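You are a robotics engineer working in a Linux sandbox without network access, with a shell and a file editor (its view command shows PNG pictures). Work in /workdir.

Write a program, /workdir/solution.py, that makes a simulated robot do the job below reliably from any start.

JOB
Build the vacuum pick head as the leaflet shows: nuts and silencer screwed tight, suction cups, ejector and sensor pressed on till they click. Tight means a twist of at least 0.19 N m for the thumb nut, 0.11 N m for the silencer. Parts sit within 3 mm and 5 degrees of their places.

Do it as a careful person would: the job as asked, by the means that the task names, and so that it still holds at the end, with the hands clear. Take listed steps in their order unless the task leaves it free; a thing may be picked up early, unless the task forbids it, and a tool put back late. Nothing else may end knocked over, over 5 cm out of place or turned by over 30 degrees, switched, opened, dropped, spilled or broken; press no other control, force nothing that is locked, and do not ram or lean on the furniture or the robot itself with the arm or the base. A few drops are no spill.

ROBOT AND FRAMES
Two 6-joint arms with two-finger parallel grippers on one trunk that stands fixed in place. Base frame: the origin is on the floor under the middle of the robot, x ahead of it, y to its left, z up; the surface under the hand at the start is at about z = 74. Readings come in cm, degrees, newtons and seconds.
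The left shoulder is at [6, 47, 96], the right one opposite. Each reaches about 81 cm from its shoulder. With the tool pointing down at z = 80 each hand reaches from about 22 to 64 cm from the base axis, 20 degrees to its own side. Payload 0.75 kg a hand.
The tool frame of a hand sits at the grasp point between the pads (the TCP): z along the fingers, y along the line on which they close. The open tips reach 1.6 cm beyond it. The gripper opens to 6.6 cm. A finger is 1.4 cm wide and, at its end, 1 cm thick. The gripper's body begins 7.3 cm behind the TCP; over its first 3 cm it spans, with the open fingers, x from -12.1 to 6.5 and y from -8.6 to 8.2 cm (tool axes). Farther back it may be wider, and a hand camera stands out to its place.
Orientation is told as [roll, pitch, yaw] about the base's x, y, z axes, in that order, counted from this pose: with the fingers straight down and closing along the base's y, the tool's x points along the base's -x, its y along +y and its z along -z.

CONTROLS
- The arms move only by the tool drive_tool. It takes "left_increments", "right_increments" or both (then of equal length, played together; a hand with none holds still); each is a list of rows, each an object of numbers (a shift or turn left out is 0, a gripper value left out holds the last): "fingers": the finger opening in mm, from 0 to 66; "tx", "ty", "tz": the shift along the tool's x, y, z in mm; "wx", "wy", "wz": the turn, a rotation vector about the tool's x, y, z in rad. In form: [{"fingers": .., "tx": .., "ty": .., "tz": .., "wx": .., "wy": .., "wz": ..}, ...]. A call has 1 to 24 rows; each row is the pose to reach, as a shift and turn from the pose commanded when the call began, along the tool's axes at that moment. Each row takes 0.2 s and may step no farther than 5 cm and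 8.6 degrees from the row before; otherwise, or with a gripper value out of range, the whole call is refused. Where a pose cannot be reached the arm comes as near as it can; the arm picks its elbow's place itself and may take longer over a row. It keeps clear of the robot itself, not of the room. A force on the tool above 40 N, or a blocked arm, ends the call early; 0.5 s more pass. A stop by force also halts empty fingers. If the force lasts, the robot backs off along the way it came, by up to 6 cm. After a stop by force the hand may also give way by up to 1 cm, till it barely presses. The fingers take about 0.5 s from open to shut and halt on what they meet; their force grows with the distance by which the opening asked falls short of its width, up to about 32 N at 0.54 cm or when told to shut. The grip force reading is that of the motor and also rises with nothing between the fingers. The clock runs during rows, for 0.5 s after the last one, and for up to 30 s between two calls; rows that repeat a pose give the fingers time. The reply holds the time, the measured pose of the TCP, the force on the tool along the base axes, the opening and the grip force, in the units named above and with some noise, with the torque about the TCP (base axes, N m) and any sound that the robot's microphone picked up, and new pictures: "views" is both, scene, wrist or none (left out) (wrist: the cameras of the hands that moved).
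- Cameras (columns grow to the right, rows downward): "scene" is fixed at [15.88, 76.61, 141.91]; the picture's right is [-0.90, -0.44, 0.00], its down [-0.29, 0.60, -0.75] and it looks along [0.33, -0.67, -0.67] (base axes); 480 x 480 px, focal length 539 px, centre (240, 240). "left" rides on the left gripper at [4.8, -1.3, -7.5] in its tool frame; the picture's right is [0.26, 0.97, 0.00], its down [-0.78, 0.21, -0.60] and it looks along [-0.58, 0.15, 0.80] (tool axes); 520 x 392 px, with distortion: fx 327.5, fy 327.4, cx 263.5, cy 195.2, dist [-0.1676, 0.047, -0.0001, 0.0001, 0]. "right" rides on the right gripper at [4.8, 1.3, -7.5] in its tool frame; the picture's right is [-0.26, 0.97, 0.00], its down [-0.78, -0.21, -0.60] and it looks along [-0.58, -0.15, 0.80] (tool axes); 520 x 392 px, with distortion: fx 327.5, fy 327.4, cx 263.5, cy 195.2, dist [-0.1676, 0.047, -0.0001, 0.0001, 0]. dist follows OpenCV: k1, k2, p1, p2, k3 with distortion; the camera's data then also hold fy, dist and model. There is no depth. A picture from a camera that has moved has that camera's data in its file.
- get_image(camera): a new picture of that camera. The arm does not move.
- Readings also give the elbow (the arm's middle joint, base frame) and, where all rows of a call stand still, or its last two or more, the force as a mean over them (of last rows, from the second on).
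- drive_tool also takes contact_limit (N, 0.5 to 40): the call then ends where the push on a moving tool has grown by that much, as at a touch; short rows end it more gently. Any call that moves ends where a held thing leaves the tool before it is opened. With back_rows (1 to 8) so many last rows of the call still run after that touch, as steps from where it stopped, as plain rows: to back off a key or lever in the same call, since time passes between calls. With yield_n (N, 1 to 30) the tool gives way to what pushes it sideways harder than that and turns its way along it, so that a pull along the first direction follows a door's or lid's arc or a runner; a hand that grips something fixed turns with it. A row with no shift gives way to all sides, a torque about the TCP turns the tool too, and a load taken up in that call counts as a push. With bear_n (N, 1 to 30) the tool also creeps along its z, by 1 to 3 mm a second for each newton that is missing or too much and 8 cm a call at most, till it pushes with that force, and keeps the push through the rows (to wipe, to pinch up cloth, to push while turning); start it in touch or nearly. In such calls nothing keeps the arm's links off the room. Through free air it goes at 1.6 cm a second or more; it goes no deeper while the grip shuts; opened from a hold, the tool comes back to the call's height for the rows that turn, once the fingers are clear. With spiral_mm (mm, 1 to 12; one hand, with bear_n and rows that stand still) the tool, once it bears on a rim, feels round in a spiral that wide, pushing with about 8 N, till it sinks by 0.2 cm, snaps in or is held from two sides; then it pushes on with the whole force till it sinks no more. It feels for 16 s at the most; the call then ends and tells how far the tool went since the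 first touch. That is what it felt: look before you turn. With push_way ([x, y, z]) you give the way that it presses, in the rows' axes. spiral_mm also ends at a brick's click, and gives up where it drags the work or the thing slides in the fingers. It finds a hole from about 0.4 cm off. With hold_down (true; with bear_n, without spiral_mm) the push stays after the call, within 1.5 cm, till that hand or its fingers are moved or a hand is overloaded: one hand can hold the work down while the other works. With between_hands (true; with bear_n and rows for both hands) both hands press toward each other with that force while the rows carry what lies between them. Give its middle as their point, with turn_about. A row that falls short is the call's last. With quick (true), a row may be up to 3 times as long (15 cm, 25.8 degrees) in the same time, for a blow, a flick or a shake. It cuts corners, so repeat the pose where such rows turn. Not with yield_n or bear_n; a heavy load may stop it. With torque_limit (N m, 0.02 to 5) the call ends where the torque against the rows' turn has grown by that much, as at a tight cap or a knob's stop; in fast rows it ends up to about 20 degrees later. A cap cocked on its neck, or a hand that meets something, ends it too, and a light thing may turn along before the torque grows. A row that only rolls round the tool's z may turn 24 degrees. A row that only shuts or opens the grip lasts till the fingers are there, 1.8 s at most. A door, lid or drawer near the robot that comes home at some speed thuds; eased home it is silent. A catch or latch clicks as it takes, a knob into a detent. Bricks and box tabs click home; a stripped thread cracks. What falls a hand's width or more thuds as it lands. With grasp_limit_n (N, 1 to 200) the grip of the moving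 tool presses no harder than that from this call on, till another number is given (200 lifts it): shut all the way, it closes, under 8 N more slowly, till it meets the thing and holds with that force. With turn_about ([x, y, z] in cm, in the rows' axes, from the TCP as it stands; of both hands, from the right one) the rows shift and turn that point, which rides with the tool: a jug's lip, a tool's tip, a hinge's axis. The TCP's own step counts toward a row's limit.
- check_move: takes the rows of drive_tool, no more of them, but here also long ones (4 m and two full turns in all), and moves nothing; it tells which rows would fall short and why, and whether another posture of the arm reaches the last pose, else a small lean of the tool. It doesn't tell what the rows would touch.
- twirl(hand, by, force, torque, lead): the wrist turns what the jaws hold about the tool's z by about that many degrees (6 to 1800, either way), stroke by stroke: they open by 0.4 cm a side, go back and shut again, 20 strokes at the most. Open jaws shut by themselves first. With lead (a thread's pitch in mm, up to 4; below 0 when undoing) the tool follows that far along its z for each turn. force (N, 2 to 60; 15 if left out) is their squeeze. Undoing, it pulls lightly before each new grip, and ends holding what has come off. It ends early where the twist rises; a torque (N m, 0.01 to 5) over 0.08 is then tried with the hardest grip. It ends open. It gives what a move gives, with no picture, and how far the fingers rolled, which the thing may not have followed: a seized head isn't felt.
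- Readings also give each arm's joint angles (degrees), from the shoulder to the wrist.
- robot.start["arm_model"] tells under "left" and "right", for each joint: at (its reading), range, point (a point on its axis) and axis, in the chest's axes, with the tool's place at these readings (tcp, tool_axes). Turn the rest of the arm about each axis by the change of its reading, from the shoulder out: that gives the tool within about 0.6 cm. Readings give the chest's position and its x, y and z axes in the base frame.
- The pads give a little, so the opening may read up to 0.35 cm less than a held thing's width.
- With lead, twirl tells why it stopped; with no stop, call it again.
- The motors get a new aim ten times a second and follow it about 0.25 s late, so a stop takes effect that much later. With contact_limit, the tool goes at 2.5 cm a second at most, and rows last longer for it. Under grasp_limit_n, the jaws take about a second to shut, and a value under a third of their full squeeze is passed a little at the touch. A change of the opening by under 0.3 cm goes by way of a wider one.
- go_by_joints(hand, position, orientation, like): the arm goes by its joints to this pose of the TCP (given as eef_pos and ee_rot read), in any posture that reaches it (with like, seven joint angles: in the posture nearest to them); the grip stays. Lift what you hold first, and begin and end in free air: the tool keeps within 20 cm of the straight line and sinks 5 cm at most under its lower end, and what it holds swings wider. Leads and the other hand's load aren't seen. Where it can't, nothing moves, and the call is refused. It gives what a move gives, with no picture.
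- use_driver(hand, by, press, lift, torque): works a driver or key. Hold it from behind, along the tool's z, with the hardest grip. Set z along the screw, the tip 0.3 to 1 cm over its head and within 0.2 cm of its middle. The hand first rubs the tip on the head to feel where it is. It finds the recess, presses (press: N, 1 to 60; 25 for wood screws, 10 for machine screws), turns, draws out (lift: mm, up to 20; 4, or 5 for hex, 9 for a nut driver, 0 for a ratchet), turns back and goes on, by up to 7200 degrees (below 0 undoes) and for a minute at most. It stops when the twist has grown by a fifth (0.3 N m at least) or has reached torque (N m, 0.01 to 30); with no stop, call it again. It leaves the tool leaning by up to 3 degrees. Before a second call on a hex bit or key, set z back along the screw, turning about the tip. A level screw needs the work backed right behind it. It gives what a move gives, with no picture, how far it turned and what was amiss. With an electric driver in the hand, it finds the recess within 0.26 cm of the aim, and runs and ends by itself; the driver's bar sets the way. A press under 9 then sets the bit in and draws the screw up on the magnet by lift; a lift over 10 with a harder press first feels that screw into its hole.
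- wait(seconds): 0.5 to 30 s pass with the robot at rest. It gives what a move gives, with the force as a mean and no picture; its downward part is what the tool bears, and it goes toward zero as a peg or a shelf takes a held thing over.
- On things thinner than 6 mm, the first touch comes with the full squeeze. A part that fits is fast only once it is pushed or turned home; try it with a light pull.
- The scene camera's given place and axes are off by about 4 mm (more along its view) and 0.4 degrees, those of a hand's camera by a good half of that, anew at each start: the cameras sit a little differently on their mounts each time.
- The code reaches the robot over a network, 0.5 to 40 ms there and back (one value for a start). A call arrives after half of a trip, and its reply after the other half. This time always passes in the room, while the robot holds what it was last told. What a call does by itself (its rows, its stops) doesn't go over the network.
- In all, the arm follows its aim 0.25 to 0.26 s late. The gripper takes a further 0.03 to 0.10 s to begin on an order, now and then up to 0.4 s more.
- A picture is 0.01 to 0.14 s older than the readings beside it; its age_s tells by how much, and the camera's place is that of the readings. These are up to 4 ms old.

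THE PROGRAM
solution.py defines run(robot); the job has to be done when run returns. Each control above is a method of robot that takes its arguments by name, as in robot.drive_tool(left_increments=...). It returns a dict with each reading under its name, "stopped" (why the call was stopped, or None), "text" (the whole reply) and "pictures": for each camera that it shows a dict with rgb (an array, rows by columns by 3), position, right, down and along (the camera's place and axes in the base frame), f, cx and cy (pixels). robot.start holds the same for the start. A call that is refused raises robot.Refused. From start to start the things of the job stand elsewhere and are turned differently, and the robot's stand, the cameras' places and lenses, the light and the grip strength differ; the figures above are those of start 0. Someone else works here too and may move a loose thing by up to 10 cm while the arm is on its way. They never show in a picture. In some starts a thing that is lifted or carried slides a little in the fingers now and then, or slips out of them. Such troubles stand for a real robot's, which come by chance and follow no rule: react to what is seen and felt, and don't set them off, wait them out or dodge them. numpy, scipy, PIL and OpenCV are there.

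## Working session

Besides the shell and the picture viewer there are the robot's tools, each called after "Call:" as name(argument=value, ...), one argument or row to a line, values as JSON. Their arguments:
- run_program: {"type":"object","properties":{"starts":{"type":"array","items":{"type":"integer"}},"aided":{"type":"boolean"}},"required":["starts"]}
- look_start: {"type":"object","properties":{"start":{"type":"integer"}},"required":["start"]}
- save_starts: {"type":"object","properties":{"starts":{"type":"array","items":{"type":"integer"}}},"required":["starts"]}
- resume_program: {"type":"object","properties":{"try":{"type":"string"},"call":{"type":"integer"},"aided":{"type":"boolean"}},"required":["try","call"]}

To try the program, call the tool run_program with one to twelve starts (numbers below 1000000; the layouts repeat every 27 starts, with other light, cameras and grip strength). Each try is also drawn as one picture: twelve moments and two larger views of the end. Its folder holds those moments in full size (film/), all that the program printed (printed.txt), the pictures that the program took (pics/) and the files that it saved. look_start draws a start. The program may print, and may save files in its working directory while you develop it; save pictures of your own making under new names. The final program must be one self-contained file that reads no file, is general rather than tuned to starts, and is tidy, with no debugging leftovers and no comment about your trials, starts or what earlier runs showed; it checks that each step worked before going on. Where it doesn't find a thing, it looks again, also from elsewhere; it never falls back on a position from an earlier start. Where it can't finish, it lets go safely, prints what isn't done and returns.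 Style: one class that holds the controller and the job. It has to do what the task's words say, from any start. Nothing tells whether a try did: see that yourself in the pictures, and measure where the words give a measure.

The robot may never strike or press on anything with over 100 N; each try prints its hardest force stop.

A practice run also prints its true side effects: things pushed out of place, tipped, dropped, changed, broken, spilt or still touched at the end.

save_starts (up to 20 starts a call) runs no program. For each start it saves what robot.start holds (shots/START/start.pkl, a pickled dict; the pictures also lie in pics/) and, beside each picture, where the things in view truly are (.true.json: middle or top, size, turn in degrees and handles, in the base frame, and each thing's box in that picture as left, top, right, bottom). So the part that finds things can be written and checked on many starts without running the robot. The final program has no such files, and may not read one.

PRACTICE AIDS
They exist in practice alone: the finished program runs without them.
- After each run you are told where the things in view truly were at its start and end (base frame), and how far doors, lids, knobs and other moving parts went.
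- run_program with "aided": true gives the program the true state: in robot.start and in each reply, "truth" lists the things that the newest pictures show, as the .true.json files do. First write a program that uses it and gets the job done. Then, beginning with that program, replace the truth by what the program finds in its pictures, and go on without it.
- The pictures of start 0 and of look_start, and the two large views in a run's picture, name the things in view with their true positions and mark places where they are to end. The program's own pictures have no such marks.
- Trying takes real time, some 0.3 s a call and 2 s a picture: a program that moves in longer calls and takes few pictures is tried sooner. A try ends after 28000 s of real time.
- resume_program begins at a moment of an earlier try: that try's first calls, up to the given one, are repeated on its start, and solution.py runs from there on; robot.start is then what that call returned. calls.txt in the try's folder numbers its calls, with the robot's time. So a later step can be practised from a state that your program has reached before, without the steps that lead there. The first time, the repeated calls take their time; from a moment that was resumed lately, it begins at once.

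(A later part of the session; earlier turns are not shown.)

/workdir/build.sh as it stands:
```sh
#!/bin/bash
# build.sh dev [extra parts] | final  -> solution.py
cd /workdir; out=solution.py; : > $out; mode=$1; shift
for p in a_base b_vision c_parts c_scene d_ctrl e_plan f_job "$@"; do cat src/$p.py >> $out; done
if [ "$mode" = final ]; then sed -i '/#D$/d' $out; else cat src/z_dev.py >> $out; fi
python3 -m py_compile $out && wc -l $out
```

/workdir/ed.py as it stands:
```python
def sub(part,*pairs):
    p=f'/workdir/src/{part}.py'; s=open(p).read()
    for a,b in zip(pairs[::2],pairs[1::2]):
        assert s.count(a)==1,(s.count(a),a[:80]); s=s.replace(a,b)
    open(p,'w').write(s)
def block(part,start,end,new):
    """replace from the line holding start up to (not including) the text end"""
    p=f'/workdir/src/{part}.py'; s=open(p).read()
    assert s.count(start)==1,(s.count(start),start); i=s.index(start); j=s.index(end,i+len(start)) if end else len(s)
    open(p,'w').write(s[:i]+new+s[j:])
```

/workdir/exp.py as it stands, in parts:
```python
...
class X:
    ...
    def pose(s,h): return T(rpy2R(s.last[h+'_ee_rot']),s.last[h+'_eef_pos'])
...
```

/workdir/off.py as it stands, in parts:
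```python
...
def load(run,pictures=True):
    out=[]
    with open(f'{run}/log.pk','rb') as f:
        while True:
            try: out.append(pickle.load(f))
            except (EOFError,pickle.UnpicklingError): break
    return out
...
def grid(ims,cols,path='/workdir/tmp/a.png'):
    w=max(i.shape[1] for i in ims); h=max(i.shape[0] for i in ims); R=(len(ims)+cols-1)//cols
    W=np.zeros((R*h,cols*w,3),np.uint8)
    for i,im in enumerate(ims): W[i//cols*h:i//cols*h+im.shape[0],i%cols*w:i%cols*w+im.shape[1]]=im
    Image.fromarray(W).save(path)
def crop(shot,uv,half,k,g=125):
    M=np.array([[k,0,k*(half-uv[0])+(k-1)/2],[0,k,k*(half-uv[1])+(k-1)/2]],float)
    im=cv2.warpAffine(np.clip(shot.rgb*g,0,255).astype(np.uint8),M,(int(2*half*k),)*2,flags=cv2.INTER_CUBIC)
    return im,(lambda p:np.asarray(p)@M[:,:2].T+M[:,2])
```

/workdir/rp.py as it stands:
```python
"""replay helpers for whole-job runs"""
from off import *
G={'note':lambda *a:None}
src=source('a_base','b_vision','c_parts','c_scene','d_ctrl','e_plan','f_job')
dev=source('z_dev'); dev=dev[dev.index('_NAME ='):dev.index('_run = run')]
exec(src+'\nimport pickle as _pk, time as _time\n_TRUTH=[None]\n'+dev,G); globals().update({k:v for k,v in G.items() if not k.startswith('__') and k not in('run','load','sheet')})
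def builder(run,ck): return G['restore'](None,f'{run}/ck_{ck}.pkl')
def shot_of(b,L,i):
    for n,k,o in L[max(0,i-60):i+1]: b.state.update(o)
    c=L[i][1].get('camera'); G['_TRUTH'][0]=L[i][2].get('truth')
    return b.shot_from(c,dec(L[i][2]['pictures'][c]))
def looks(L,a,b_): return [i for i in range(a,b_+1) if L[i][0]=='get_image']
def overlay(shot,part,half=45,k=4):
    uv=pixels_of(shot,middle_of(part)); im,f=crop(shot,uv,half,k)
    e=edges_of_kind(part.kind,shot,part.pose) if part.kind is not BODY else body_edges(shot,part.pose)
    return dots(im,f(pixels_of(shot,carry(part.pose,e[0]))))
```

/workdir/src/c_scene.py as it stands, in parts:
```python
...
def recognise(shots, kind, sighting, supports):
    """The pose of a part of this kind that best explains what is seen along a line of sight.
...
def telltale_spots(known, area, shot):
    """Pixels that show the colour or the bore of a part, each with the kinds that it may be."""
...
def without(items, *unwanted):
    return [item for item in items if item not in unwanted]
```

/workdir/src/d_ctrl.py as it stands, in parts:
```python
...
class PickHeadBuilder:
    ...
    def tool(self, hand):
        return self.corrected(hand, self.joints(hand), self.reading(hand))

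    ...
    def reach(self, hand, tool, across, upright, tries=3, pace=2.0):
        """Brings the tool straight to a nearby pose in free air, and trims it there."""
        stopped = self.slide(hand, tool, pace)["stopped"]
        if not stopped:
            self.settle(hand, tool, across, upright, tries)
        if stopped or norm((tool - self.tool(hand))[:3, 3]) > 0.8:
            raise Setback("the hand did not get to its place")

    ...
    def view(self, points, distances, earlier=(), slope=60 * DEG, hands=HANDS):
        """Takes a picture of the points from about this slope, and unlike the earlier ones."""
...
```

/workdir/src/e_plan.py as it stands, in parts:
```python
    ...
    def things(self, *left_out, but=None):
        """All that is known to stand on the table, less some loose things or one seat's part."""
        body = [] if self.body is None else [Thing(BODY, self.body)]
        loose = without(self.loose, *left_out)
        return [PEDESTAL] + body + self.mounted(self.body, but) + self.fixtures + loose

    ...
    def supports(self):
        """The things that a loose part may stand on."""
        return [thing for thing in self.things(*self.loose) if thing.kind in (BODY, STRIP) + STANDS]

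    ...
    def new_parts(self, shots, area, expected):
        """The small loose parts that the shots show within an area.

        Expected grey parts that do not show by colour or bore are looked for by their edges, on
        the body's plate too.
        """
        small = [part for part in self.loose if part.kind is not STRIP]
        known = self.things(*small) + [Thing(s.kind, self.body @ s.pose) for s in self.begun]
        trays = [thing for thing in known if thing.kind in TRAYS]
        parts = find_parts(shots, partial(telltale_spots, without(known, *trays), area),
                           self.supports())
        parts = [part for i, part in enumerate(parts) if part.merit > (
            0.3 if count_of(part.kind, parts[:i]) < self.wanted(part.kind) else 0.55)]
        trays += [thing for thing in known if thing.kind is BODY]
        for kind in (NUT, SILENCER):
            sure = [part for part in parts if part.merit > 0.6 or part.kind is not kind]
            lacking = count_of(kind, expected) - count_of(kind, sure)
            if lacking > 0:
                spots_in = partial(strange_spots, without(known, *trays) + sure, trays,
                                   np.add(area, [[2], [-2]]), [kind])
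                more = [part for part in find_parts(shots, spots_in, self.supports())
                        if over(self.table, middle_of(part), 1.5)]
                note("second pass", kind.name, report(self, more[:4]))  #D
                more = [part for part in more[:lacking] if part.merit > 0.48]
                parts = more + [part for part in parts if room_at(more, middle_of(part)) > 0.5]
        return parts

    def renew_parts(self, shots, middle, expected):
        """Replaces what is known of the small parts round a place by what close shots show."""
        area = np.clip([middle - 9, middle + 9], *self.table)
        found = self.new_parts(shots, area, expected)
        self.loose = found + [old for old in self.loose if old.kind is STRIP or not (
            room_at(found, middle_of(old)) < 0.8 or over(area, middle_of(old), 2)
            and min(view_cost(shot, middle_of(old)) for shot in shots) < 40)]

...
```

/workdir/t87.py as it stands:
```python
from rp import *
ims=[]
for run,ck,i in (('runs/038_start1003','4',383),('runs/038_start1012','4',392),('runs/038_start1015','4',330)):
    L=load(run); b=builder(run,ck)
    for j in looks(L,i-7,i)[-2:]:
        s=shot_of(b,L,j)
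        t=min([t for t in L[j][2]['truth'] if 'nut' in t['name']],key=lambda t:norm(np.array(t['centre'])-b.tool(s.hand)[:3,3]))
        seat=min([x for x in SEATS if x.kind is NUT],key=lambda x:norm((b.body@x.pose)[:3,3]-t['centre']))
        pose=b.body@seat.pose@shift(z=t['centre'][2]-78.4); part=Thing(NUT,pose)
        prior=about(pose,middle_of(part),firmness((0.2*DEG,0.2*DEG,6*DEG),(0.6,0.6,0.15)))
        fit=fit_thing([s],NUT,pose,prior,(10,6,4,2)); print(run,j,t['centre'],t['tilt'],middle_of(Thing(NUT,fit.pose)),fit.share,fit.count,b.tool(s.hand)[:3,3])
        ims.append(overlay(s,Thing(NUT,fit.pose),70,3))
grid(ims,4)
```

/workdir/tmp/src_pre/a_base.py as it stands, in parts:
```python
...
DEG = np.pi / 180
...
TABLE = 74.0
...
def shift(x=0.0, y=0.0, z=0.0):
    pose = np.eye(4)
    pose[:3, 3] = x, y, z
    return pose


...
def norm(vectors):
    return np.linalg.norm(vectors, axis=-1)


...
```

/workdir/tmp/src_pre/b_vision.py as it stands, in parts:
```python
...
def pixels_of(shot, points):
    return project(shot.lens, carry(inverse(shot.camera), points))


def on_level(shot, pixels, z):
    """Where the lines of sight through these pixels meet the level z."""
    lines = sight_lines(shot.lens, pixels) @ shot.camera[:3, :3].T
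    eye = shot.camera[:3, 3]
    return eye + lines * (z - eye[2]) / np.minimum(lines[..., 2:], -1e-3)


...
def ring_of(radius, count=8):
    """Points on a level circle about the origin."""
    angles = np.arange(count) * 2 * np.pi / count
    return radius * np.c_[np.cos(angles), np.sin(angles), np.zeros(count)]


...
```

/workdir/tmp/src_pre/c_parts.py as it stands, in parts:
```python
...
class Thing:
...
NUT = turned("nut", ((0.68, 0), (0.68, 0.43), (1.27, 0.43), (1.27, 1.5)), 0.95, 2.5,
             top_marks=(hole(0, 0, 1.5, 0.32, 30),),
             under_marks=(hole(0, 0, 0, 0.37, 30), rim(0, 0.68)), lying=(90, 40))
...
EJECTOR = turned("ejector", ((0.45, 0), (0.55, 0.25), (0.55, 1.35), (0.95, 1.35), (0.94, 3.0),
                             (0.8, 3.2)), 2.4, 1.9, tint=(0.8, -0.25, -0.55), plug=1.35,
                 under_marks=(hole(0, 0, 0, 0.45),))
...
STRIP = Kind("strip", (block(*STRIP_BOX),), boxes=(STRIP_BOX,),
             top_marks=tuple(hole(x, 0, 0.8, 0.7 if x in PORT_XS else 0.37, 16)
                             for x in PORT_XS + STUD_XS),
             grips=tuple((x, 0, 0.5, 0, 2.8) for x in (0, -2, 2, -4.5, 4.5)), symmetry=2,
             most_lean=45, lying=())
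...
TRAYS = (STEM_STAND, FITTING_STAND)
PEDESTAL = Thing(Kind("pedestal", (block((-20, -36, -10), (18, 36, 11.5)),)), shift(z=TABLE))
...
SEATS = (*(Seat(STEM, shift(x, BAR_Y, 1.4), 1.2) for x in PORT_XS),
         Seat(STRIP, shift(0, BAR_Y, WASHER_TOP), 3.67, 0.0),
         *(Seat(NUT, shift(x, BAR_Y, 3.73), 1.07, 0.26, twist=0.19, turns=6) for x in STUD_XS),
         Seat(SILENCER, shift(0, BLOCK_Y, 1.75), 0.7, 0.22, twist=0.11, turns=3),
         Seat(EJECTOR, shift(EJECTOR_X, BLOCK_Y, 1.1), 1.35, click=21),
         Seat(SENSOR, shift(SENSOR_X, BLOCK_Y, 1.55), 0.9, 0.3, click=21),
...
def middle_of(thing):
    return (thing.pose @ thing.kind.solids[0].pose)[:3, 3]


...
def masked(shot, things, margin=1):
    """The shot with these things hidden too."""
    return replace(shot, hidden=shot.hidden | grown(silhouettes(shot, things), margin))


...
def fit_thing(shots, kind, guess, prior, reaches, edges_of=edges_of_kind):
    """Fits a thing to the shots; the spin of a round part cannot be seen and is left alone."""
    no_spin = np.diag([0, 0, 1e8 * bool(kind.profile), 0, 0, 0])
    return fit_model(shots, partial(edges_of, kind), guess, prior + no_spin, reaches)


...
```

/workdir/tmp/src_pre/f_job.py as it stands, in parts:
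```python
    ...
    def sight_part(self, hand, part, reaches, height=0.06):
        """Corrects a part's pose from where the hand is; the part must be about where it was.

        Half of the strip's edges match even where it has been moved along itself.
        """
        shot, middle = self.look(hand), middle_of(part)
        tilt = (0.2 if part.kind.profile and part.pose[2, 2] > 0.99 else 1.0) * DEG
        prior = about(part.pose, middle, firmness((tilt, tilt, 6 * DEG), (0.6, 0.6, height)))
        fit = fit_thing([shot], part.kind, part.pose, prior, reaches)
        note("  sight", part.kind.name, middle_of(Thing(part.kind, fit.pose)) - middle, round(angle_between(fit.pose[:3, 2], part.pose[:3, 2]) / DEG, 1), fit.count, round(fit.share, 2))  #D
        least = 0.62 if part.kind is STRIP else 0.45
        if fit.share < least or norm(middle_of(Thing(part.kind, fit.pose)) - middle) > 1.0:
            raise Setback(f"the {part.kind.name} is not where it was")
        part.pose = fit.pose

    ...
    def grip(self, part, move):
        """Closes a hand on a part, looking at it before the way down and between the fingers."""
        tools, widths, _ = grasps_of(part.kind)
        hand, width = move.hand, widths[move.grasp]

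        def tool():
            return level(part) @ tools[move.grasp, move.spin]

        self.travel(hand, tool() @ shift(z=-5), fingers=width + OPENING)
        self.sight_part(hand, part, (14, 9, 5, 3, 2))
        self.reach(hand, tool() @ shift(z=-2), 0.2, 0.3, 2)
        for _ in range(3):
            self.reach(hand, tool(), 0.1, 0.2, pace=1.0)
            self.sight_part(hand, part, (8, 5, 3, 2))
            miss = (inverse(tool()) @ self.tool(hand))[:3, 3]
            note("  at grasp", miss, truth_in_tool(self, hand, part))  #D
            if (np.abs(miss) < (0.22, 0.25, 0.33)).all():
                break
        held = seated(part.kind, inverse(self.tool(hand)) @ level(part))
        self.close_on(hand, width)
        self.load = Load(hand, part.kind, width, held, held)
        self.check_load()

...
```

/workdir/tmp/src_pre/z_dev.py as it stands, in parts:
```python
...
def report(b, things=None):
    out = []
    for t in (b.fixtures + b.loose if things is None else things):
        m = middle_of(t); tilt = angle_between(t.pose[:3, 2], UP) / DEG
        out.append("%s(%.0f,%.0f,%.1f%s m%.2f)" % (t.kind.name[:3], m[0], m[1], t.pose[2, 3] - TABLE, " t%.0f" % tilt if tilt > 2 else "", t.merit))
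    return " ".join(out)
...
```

View /workdir/tmp/a.png

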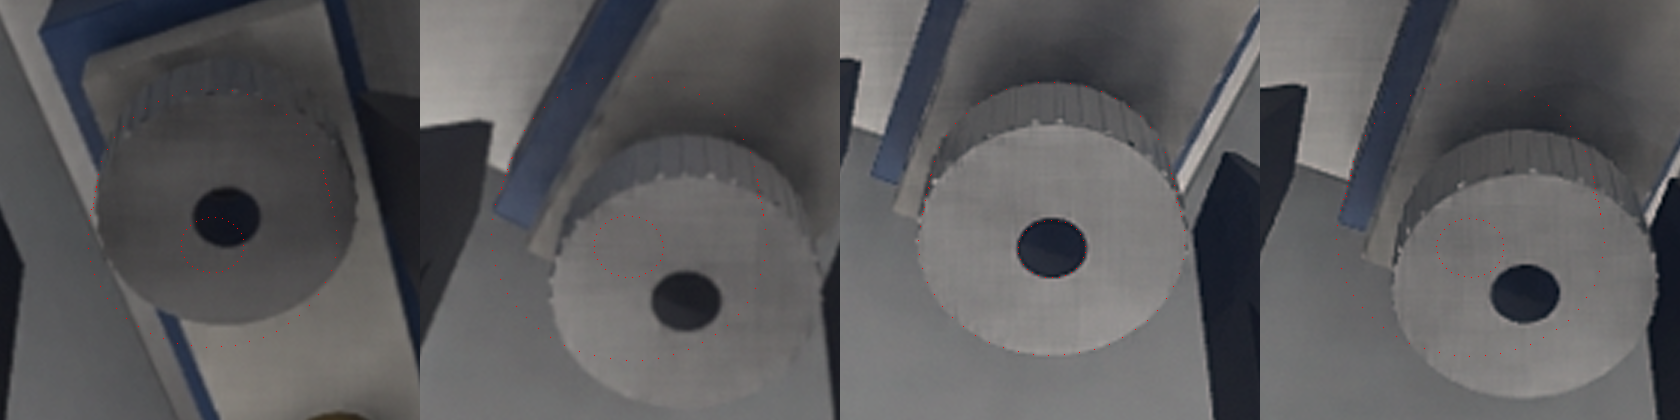

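```bash
cd /workdir && python3 - <<'E'
from ed import *
sub('f_job','''        fit = fit_thing([shot], part.kind, part.pose, prior, reaches)
''','''        fit = max((fit_thing([shot], part.kind, part.pose, prior, wider + reaches)
                   for wider in ((), (26, 18))), key=lambda fit: fit.share)
''')
sub('f_job','''        self.reach(hand, tool() @ shift(z=-2), 0.2, 0.3, 2)
''','''        self.reach(hand, tool() @ shift(z=-2), 0.2, 0.3, 2)
        self.sight_part(hand, part, (8, 5, 3, 2))
''')
E
sed -i 's/prior,(10,6,4,2))/prior,(26,18,10,6,4,2))/' t87.py; python3 t87.py
sed -n '/^def open_ground/,/^def telltale/p' src/c_scene.py; sed -n '/^def strange_spots/,$p' src/c_scene.py
cat > t88.py <<'E'
from rp import *
run='runs/038_start1009'; L=load(run); b=builder(run,'7'); print(b.table); ims=[]
for i in (513,545,576,606):
    shots=[shot_of(b,L,j) for j in looks(L,i-8,i)[-2:]]; m=np.array([21.1,-4.4,75.6])
    area=np.clip([m-9,m+9],*b.table)
    for s in shots:
        sp=telltale_spots([],area,s); uv=pixels_of(s,m)
        print(i,uv,[(np.round(p),[k.name for k in ks]) for p,ks in sp],on_level(s,uv,TABLE),on_level(s,uv,TABLE+1.0))
        ims.append(crop(s,uv,60,2.5)[0])
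grid(ims,4)
E
python3 t88.py
```

```text
runs/038_start1003 383 [49.2, -8.7, 78.8] 0 [49.81 -8.25 79.04] 0.9 90 [49.47 -7.89 80.65]
runs/038_start1012 392 [41.7, 4.6, 78.7] 0 [41.95  4.16 78.77] 0.54 54 [41.97  4.51 79.84]
runs/038_start1015 323 [38.7, 9.3, 78.9] 0 [38.52  8.97 78.98] 0.9795918367346939 96 [38.8   8.93 80.16]
runs/038_start1015 330 [38.3, 9.4, 78.8] 0 [38.8   8.73 79.15] 0.41 41 [38.73  8.95 80.05]
def open_ground(shot, known, area):
    """Which pixels show the area and nothing known, and the pixels to a cm there."""
    eye = shot.camera[:3, 3]
    rays = on_level(shot, np.dstack(np.indices(shot.hidden.shape)[::-1]), TABLE + 1) - eye
    within = over(area, eye + rays) | over(area, eye + rays * (1 + 2.5 / rays[..., 2:]))
    scale = shot.lens[0] / norm(rays)
    return within & (scale > 5) & (masked(shot, known, 3).hidden == 0), scale


def telltale_spots(known, area, shot):
def strange_spots(known, trays, area, kinds, shot):
    """Pixels amid edges that nothing known explains, as places to look for these kinds."""
    posts = [Thing(replace(tray.kind, solids=tray.kind.solids[1:]), tray.pose) for tray in trays]
    free, scale = open_ground(shot, known + posts, area)
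    covered = silhouettes(shot, trays)
    free &= (grown(covered, 5) & grown(1 - covered, 9)) == 0
    slope = np.hypot(*np.gradient(cv2.GaussianBlur(shot.rgb.mean(2), (0, 0), 1.0)))
    return [(pixel, kinds) for pixel in blobs_of(free & (slope > 0.03), scale, 2.0)]


def find_parts(shots, spots_in, supports):
    """The small loose parts at the spots that spots_in(shot) gives, the likeliest first."""
    def awkwardness(spot):
        shot, pixel, kinds = spot
        return NUT in kinds, view_cost(shot, on_level(shot, pixel, TABLE + 1.5))

    parts, spots = [], [(shot, *spot) for shot in shots for spot in spots_in(shot)]
    for shot, pixel, kinds in sorted(spots, key=awkwardness):
        line = np.array([on_level(shot, pixel, TABLE + z) for z in np.arange(0.5, 4.6, 0.5)])
        if room_at([part for part in parts if part.merit > 0.55], line).min() > 0.5:
            others = [view for view in nearest_shots(shots, line[2], 2) if view is not shot]
            sighting = partial(on_level, shot, pixel)
            parts.append(max((recognise([shot] + others[:1], kind, sighting, supports)
                              for kind in kinds), key=merit_of))
    parts.sort(key=merit_of, reverse=True)
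    return [part for i, part in enumerate(parts) if room_at(parts[:i], middle_of(part)) > 0.5]


def count_of(kind, things):
    return sum(thing.kind is kind for thing in things)


def without(items, *unwanted):
    return [item for item in items if item not in unwanted]

((np.float64(18.400000000000013), np.float64(-59.19999999999973), 0), (79.0, np.float64(64.80000000000203), 0))
513 [243.97 168.51] [(array([127., 122.]), ['cup']), (array([244., 174.]), ['ejector'])] [20.61 -3.67 74.  ] [20.92 -4.13 75.  ]
513 [252.46 205.67] [(array([235.,  66.]), ['cup']), (array([255., 211.]), ['ejector'])] [20.34 -4.82 74.  ] [20.81 -4.56 75.  ]
545 [230.28 148.19] [(array([125.,  74.]), ['cup']), (array([229., 154.]), ['ejector'])] [20.55 -3.79 74.  ] [20.9  -4.17 75.  ]
545 [227.16  79.29] [(array([229.,  85.]), ['ejector'])] [20.39 -4.94 74.  ] [20.83 -4.6  75.  ]
576 [290.8  177.41] [(array([185., 148.]), ['cup']), (array([291., 183.]), ['ejector'])] [20.53 -3.65 74.  ] [20.89 -4.12 75.  ]
576 [308.16 122.05] [(array([257.,  11.]), ['cup']), (array([312., 127.]), ['ejector'])] [20.21 -4.73 74.  ] [20.76 -4.53 75.  ]
606 [223.19 124.78] [(array([328.,  79.]), ['cup']), (array([221., 127.]), ['ejector'])] [20.72 -5.1  74.  ] [20.96 -4.66 75.  ]
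606 [282.45 156.83] [(array([210.,  55.]), ['cup']), (array([280., 165.]), ['ejector'])] [20.16 -4.18 74.  ] [20.75 -4.32 75.  ]
```

View /workdir/tmp/a.png

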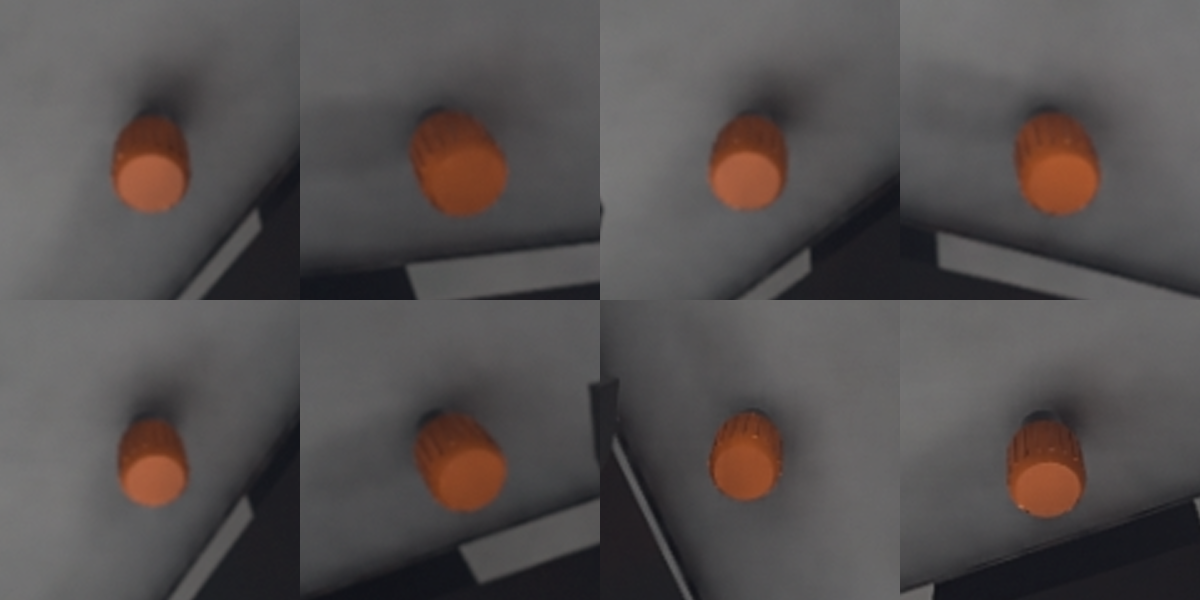

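```bash
cd /workdir && sed -n '/^def recognise/,/^def open_ground/p' src/c_scene.py | head -90; for k in stem cup ejector sensor strip; do echo -n "$k: "; grep -a -h "sight $k" runs/03[0468]*/notes.txt | awk '{print int($NF*10)/10}' | sort -n | uniq -c | awk '{printf "%s:%s ",$2,$1}'; echo; done
```

```text
def recognise(shots, kind, sighting, supports):
    """The pose of a part of this kind that best explains what is seen along a line of sight.

    sighting(z) gives the place where that line crosses the level z.
    """
    reach = min(0.9 * shots[0].lens[0] / norm(shots[0].camera[:3, 3] - sighting(TABLE)), 16)
    spot = kind.solids[0].pose[:3, 3] + kind.plug / 2 * UP

    def fitted(guess, reaches):
        standing = abs(guess[2, 2]) > 0.99
        tilt = 0.2 * DEG if standing else 3 * DEG
        prior = firmness((tilt, tilt, 20 * DEG), (1, 1, 0.05 if standing else 0.1))
        fit = fit_thing(shots, kind, guess, about(guess, carry(guess, spot), prior), reaches)
        return Thing(kind, fit.pose, fit.share - oddity(Thing(kind, fit.pose), supports))

    found, usual = [], attitudes(kind, 12)
    between = [turn(z=15 * DEG) @ attitude for attitude in usual if abs(attitude[2, 2]) < 0.99]
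    for i, attitude in enumerate(usual + between * (kind is not NUT)):
        if attitude[2, 2] < 0.99 and max(map(merit_of, found)) > (0.8 if i < len(usual) else 0.62):
            break
        for floor in floors_at(supports, sighting(TABLE + 1.8), 1.5):
            guess = resting(kind, attitude, (0, 0), floor)
            for share in (0, 0.45, 0.9) if abs(attitude[2, 2]) > 0.99 else (0,):
                seen = carry(guess, spot) + share * kind.solids[0].half[2] * UP
                found.append(fitted(shift(*sighting(seen[2]) - seen) @ guess,
                                    (reach, reach * 0.7, reach * 0.4, 3, 2)))
    found += [fitted(part.pose, (reach * 0.6, reach * 0.4, 3, 2))
              for part in sorted(found, key=merit_of)[-3:] if part.merit < 0.85]
    return max(found, key=merit_of)


def blobs_of(mask, scale, least):
    """The middles of the patches that have about a part's size."""
    mask = cv2.morphologyEx(mask.astype(np.uint8), cv2.MORPH_CLOSE, np.ones((5, 5), np.uint8))
    _, _, stats, middles = cv2.connectedComponentsWithStats(mask)
    return [middle for area, middle in zip(stats[1:, cv2.CC_STAT_AREA], middles[1:])
            if least < area / scale[int(middle[1]), int(middle[0])] ** 2 < 30]


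def bores_in(shot, light, free):
    """Pixels that are dark amid an even, lighter ring of a nut's size."""
    soft = cv2.GaussianBlur(light, (0, 0), 1.0)
    darkest = (soft == cv2.erode(soft, np.ones((7, 7), np.uint8))) & free
    darkest &= cv2.morphologyEx(soft, cv2.MORPH_BLACKHAT, np.ones((21, 21), np.uint8)) > 0.08
    pixels = np.argwhere(darkest)[:, ::-1]
    if not len(pixels):
        return []
    rings = on_level(shot, pixels, TABLE + 1.6)[:, None] + ring_of(0.8, 12)
    around = np.sort(sample(light, pixels_of(shot, rings)), 1)
    dimmest, brightest, inside = around[:, 1], around[:, -2], light[darkest]
    return pixels[(inside < 0.85 * dimmest) & (dimmest > 0.6)
                  & (brightest - dimmest < 0.8 * (dimmest - inside))]


def open_ground(shot, known, area):
stem: 0.6:2 0.7:7 0.8:63 0.9:333 1:20 
cup: 0:4 0.6:1 0.8:3 0.9:92 1:280 
ejector: 0:1 0.7:11 0.8:21 0.9:43 1:29 
sensor: 0.7:3 0.8:30 0.9:54 1:1 
strip: 0:1 0.2:1 0.6:1 0.9:38 1:69 
```

```bash
cd /workdir && cat > t88.py <<'E'
from rp import *
run='runs/038_start1009'; L=load(run); b=builder(run,'7'); ims=[]
for i in (513,545,576,606):
    shots=[shot_of(b,L,j) for j in looks(L,i-8,i)[-2:]]; m=np.array([21.1,-4.4,75.6])
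    area=np.clip([m-9,m+9],*b.table)
    for s in shots:
        px=[p for p,ks in telltale_spots([],area,s) if EJECTOR in ks][0]
        one=recognise([s],EJECTOR,partial(on_level,s,px),b.supports()); two=recognise([s]+[o for o in shots if o is not s],EJECTOR,partial(on_level,s,px),b.supports())
        print(i,s.hand,(s.joints/DEG).round(),'one',middle_of(one),round(one.merit,2),round(one.pose[2,2],2),'two',middle_of(two),round(two.merit,2),round(two.pose[2,2],2))
print([t for t in L[513][2]['truth'] if 'ejec' in t['name']])
E
python3 t88.py; sed -n '/^def oddity/,/^def recognise/p' src/c_scene.py; sed -n '/^def view_cost/,/^def /p' src/c_scene.py
```

```text
513 right [ 63.  22.  99.   2.  66. -72.] one [21.12 -4.4  75.66] 0.9 1.0 two [21.11 -4.38 75.63] 0.95 1.0
513 right [  70.   40.   73.  -14.   79. -118.] one [21.15 -4.36 75.69] 0.99 1.0 two [21.11 -4.38 75.63] 0.95 1.0
545 right [ 63.  21.  99.   3.  65. -86.] one [21.14 -4.39 75.63] 0.92 1.0 two [21.16 -4.4  75.66] 0.92 1.0
545 right [  66.   43.   60.    3.   97. -149.] one [21.12 -4.43 75.64] 0.95 1.0 two [21.16 -4.4  75.66] 0.92 1.0
576 right [ 60.  20.  98.   1.  67. -65.] one [21.14 -4.4  75.64] 0.91 1.0 two [21.14 -4.41 75.65] 0.95 1.0
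576 right [  64.   43.   62.    4.   88. -110.] one [21.13 -4.39 75.67] 0.99 1.0 two [21.13 -4.4  75.65] 0.95 1.0
606 left [-68.  33.  74.  -4.  69.  47.] one [21.05 -4.31 75.57] 0.97 1.0 two [21.11 -4.19 75.69] 0.97 1.0
606 left [-67.  49.  50.  -5.  79. 144.] one [21.1  -4.19 75.7 ] 0.96 1.0 two [21.11 -4.19 75.69] 0.97 1.0
[{'name': 'ejector cartridge', 'centre': [20.8, -4.6, 75.6], 'size': [1.9, 1.9, 3.2], 'yaw': -66.0, 'tilt': 0, 'foot_top_z': [74.0, 77.2]}]
def oddity(part, supports):
    """How much less likely this pose of a part is than standing upright."""
    tilt = angle_between(part.pose[:3, 2], UP) / DEG
    lowest = lowest_point(part.kind, part.pose)
    afloat = min(abs(lowest - floor) for floor in floors_at(supports, middle_of(part), 0.7))
    askew = min(abs(tilt - usual) for usual in (0, 180) + part.kind.lying)
    return 0.12 * (tilt > 10) + 0.4 * max(afloat - 0.15, 0) + 0.01 * max(askew - 8, 0)


def recognise(shots, kind, sighting, supports):
def view_cost(shot, point):
    """The camera's distance from a point, and much more where it is partly hidden."""
    return norm(shot.camera[:3, 3] - point) + 200 * (~shown(shot, point + ring_of(2.2))).mean()


def nearest_shots(shots, point, count):
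```

```bash
cd /workdir && cat > t88.py <<'E'
from rp import *
run='runs/038_start1009'; L=load(run); b=builder(run,'7'); ims=[]
print(report(b))
i=513; shots=[shot_of(b,L,j) for j in looks(L,i-8,i)[-2:]]; m=np.array([21.1,-4.4,75.6]); area=np.clip([m-9,m+9],*b.table)
small=[p for p in b.loose if p.kind is not STRIP]; known=b.things(*small)+[Thing(s.kind,b.body@s.pose) for s in b.begun]
trays=[t for t in known if t.kind in TRAYS]
for s in shots:
    print([(np.round(p),[k.name for k in ks]) for p,ks in telltale_spots(without(known,*trays),area,s)])
    uv=pixels_of(s,m).astype(int)
    print([t.kind.name for t in known if masked(s,[t],3).hidden[uv[1]+4,uv[0]]])
    im=view(s); im[masked(s,without(known,*trays),3).hidden>0]//=2; ims.append(im)
grid(ims,2)
E
python3 t88.py; sed -n '/^def silhouettes/,/^def [a-ln-z]/p' src/c_parts.py src/c_scene.py | head -40
```

```text
lea(73,9,0.0 m0.75) ste(40,33,-0.1 m1.00) fit(36,-26,-0.1 m0.91) str(58,-25,-0.0 m0.78) cup(34,1,-0.0 m0.97) eje(21,-4,-0.0 m0.94) cup(28,17,0.0 m1.00) cup(56,14,0.0 m0.99) cup(53,47,-0.2 m0.99) sen(45,-38,-0.2 m0.80) sen(81,43,1.6 t95 m0.56)
[(array([127., 122.]), ['cup'])]
['pedestal']
[(array([235.,  66.]), ['cup'])]
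['pedestal']
def silhouettes(shot, things):
    mask = np.zeros_like(shot.hidden)
    for thing in things:
        for solid in thing.kind.solids:
            corners = carry(inverse(shot.camera) @ thing.pose, corners_of(solid))
            if not solid.is_round:
                corners = np.linspace(corners[:, None], corners[None], 7).reshape(-1, 3)
            ahead = corners[corners[:, 2] > 0.5 * norm(corners[:, :2])]
            if len(ahead) > 2:
                paint_hull(mask, project(shot.lens, ahead))
    return mask


def masked(shot, things, margin=1):
    """The shot with these things hidden too."""
    return replace(shot, hidden=shot.hidden | grown(silhouettes(shot, things), margin))


# ---------------------------------------------------------------------------- edges of shapes

def eye_of(shot, pose):
```

```bash
cd /workdir && grep -n -i -B1 -A3 "pedestal" src/[a-f]_*.py | cut -c1-150; sed -n 1,25p src/e_plan.py
```

```text
src/c_parts.py-150-TRAYS = (STEM_STAND, FITTING_STAND)
src/c_parts.py:151:PEDESTAL = Thing(Kind("pedestal", (block((-20, -36, -10), (18, 36, 11.5)),)), shift(z=TABLE))
src/c_parts.py-152-CLEARING = Kind("clearing", (post(0, 0, 16, 5),))
src/c_parts.py-153-# All the room that parts and leaflet may take, kept clear till the table has been looked over.
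src/c_parts.py-154-UNSEEN = Kind("unseen", (block((-50, -70, 0), (30, 70, 9)),
--
src/e_plan.py-9-        loose = without(self.loose, *left_out)
src/e_plan.py:10:        return [PEDESTAL] + body + self.mounted(self.body, but) + self.fixtures + loose
src/e_plan.py-11-
src/e_plan.py-12-    def stands(self):
src/e_plan.py-13-        return [thing for thing in self.fixtures if thing.kind in STANDS]
    # ------------------------------------------------------------------------ what stands where

    def mounted(self, body, but=None):
        return [Thing(seat.kind, body @ seat.pose) for seat in without(self.filled, but)]

    def things(self, *left_out, but=None):
        """All that is known to stand on the table, less some loose things or one seat's part."""
        body = [] if self.body is None else [Thing(BODY, self.body)]
        loose = without(self.loose, *left_out)
        return [PEDESTAL] + body + self.mounted(self.body, but) + self.fixtures + loose

    def stands(self):
        return [thing for thing in self.fixtures if thing.kind in STANDS]

    def supports(self):
        """The things that a loose part may stand on."""
        return [thing for thing in self.things(*self.loose) if thing.kind in (BODY, STRIP) + STANDS]

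    def lies_over(self, box, thing):
        """Whether a thing's middle lies over this piece of the body."""
        return over(box, carry(inverse(self.body), middle_of(thing)), -0.3)

    def wanted(self, kind):
        return count_of(kind, without(SEATS, *self.filled))
```

View /workdir/tmp/a.png

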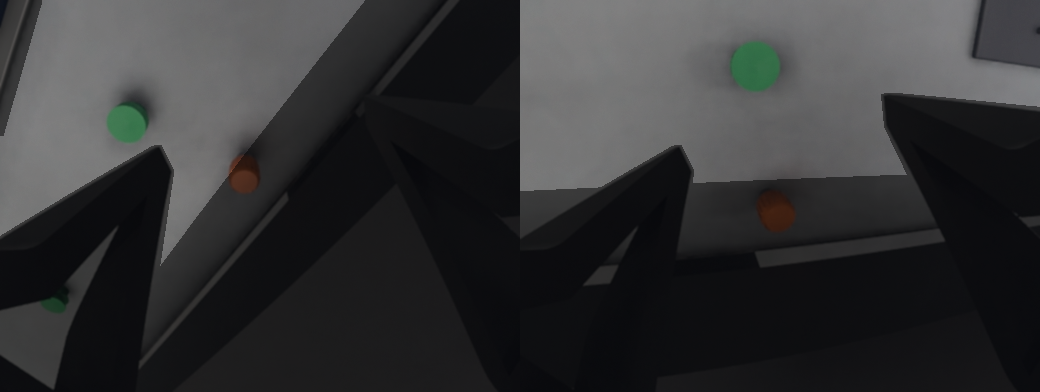

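```bash
cd /workdir && python3 - <<'E'
from ed import *
sub('e_plan','''        known = self.things(*small) + [Thing(s.kind, self.body @ s.pose) for s in self.begun]
''','''        known = without(self.things(*small), PEDESTAL)
        known += [Thing(seat.kind, self.body @ seat.pose) for seat in self.begun]
''')
sub('f_job','''        fit = max((fit_thing([shot], part.kind, part.pose, prior, wider + reaches)
                   for wider in ((), (26, 18))), key=lambda fit: fit.share)
''','''        fit = fit_thing([shot], part.kind, part.pose, prior, reaches)
        for aside in ring_of(0.5):
            if fit.share < 0.75:
                other = fit_thing([shot], part.kind, shift(*aside) @ part.pose, prior, reaches)
                fit = max(fit, other, key=lambda fit: fit.share)
''')
sub('f_job','0.62 if part.kind is STRIP else 0.45','0.62 if part.kind is STRIP else 0.5')
E
cat > t87.py <<'E'
from rp import *
G['note']=lambda *a:print('    ',*a)
for run,ck,i in (('runs/038_start1003','4',383),('runs/038_start1012','4',392),('runs/038_start1015','4',330),('runs/038_start1003','4',304)):
    L=load(run); b=builder(run,ck); s=shot_of(b,L,i); b.look=lambda h:s
    t=min([t for t in L[i][2]['truth'] if 'nut' in t['name']],key=lambda t:norm(np.array(t['centre'])-b.tool(s.hand)[:3,3]))
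    seat=min([x for x in SEATS if x.kind is NUT],key=lambda x:norm((b.body@x.pose)[:3,3]-t['centre']))
    part=Thing(NUT,b.body@seat.pose@shift(z=t['centre'][2]-78.4)) if i!=304 else Thing(NUT,shift(28,0,TABLE))
    try: b.sight_part(s.hand,part,(10,6,4,2),0.15); print(run,i,t['centre'],middle_of(part))
    except Setback as e: print(run,i,e,t['centre'])
run='runs/038_start1009'; L=load(run); b=builder(run,'7'); G['note']=lambda *a:None
for i in (513,545,576):
    shots=[shot_of(b,L,j) for j in looks(L,i-8,i)[-2:]]; b.renew_parts(shots,np.array([21.1,-4.4,75.6]),[]); print(report(b,b.loose))
E
python3 t87.py
```

```text
       sight nut [ 0.57 -0.27  0.3 ] 0.2 87 0.87
runs/038_start1003 383 [49.2, -8.7, 78.8] [49.9  -8.22 79.18]
       sight nut [-0.6   0.21 -0.03] 0.2 81 0.84
runs/038_start1012 392 [41.7, 4.6, 78.7] [41.73  4.37 78.75]
       sight nut [-0.65  0.15 -0.01] 0.1 83 0.98
runs/038_start1015 330 [38.3, 9.4, 78.8] [38.13  9.11 78.87]
       sight nut [ 0.18 -0.67  0.14] 0.0 8 0.08
runs/038_start1003 304 the nut is not where it was [26.9, -4.6, 74.7]
cup(29,-3,0.1 m1.00) eje(21,-4,0.0 m0.95) cup(34,1,-0.0 m0.97) cup(28,17,0.0 m1.00) cup(56,14,0.0 m0.99) cup(53,47,-0.2 m0.99) sen(45,-38,-0.2 m0.80) sen(81,43,1.6 t95 m0.56)
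cup(29,-3,0.0 m0.98) eje(21,-4,0.1 m0.92) cup(34,1,-0.0 m0.97) cup(28,17,0.0 m1.00) cup(56,14,0.0 m0.99) cup(53,47,-0.2 m0.99) sen(45,-38,-0.2 m0.80) sen(81,43,1.6 t95 m0.56)
cup(29,-3,0.0 m0.99) eje(21,-4,0.1 m0.95) cup(34,1,-0.0 m0.97) cup(28,17,0.0 m1.00) cup(56,14,0.0 m0.99) cup(53,47,-0.2 m0.99) sen(45,-38,-0.2 m0.80) sen(81,43,1.6 t95 m0.56)
```

```bash
cd /workdir && ./build.sh dev && cp -r src old/src_039 && awk 'length>100 && !/#D$/' src/[a-f]_*.py | head
```

```text
2739 solution.py
```

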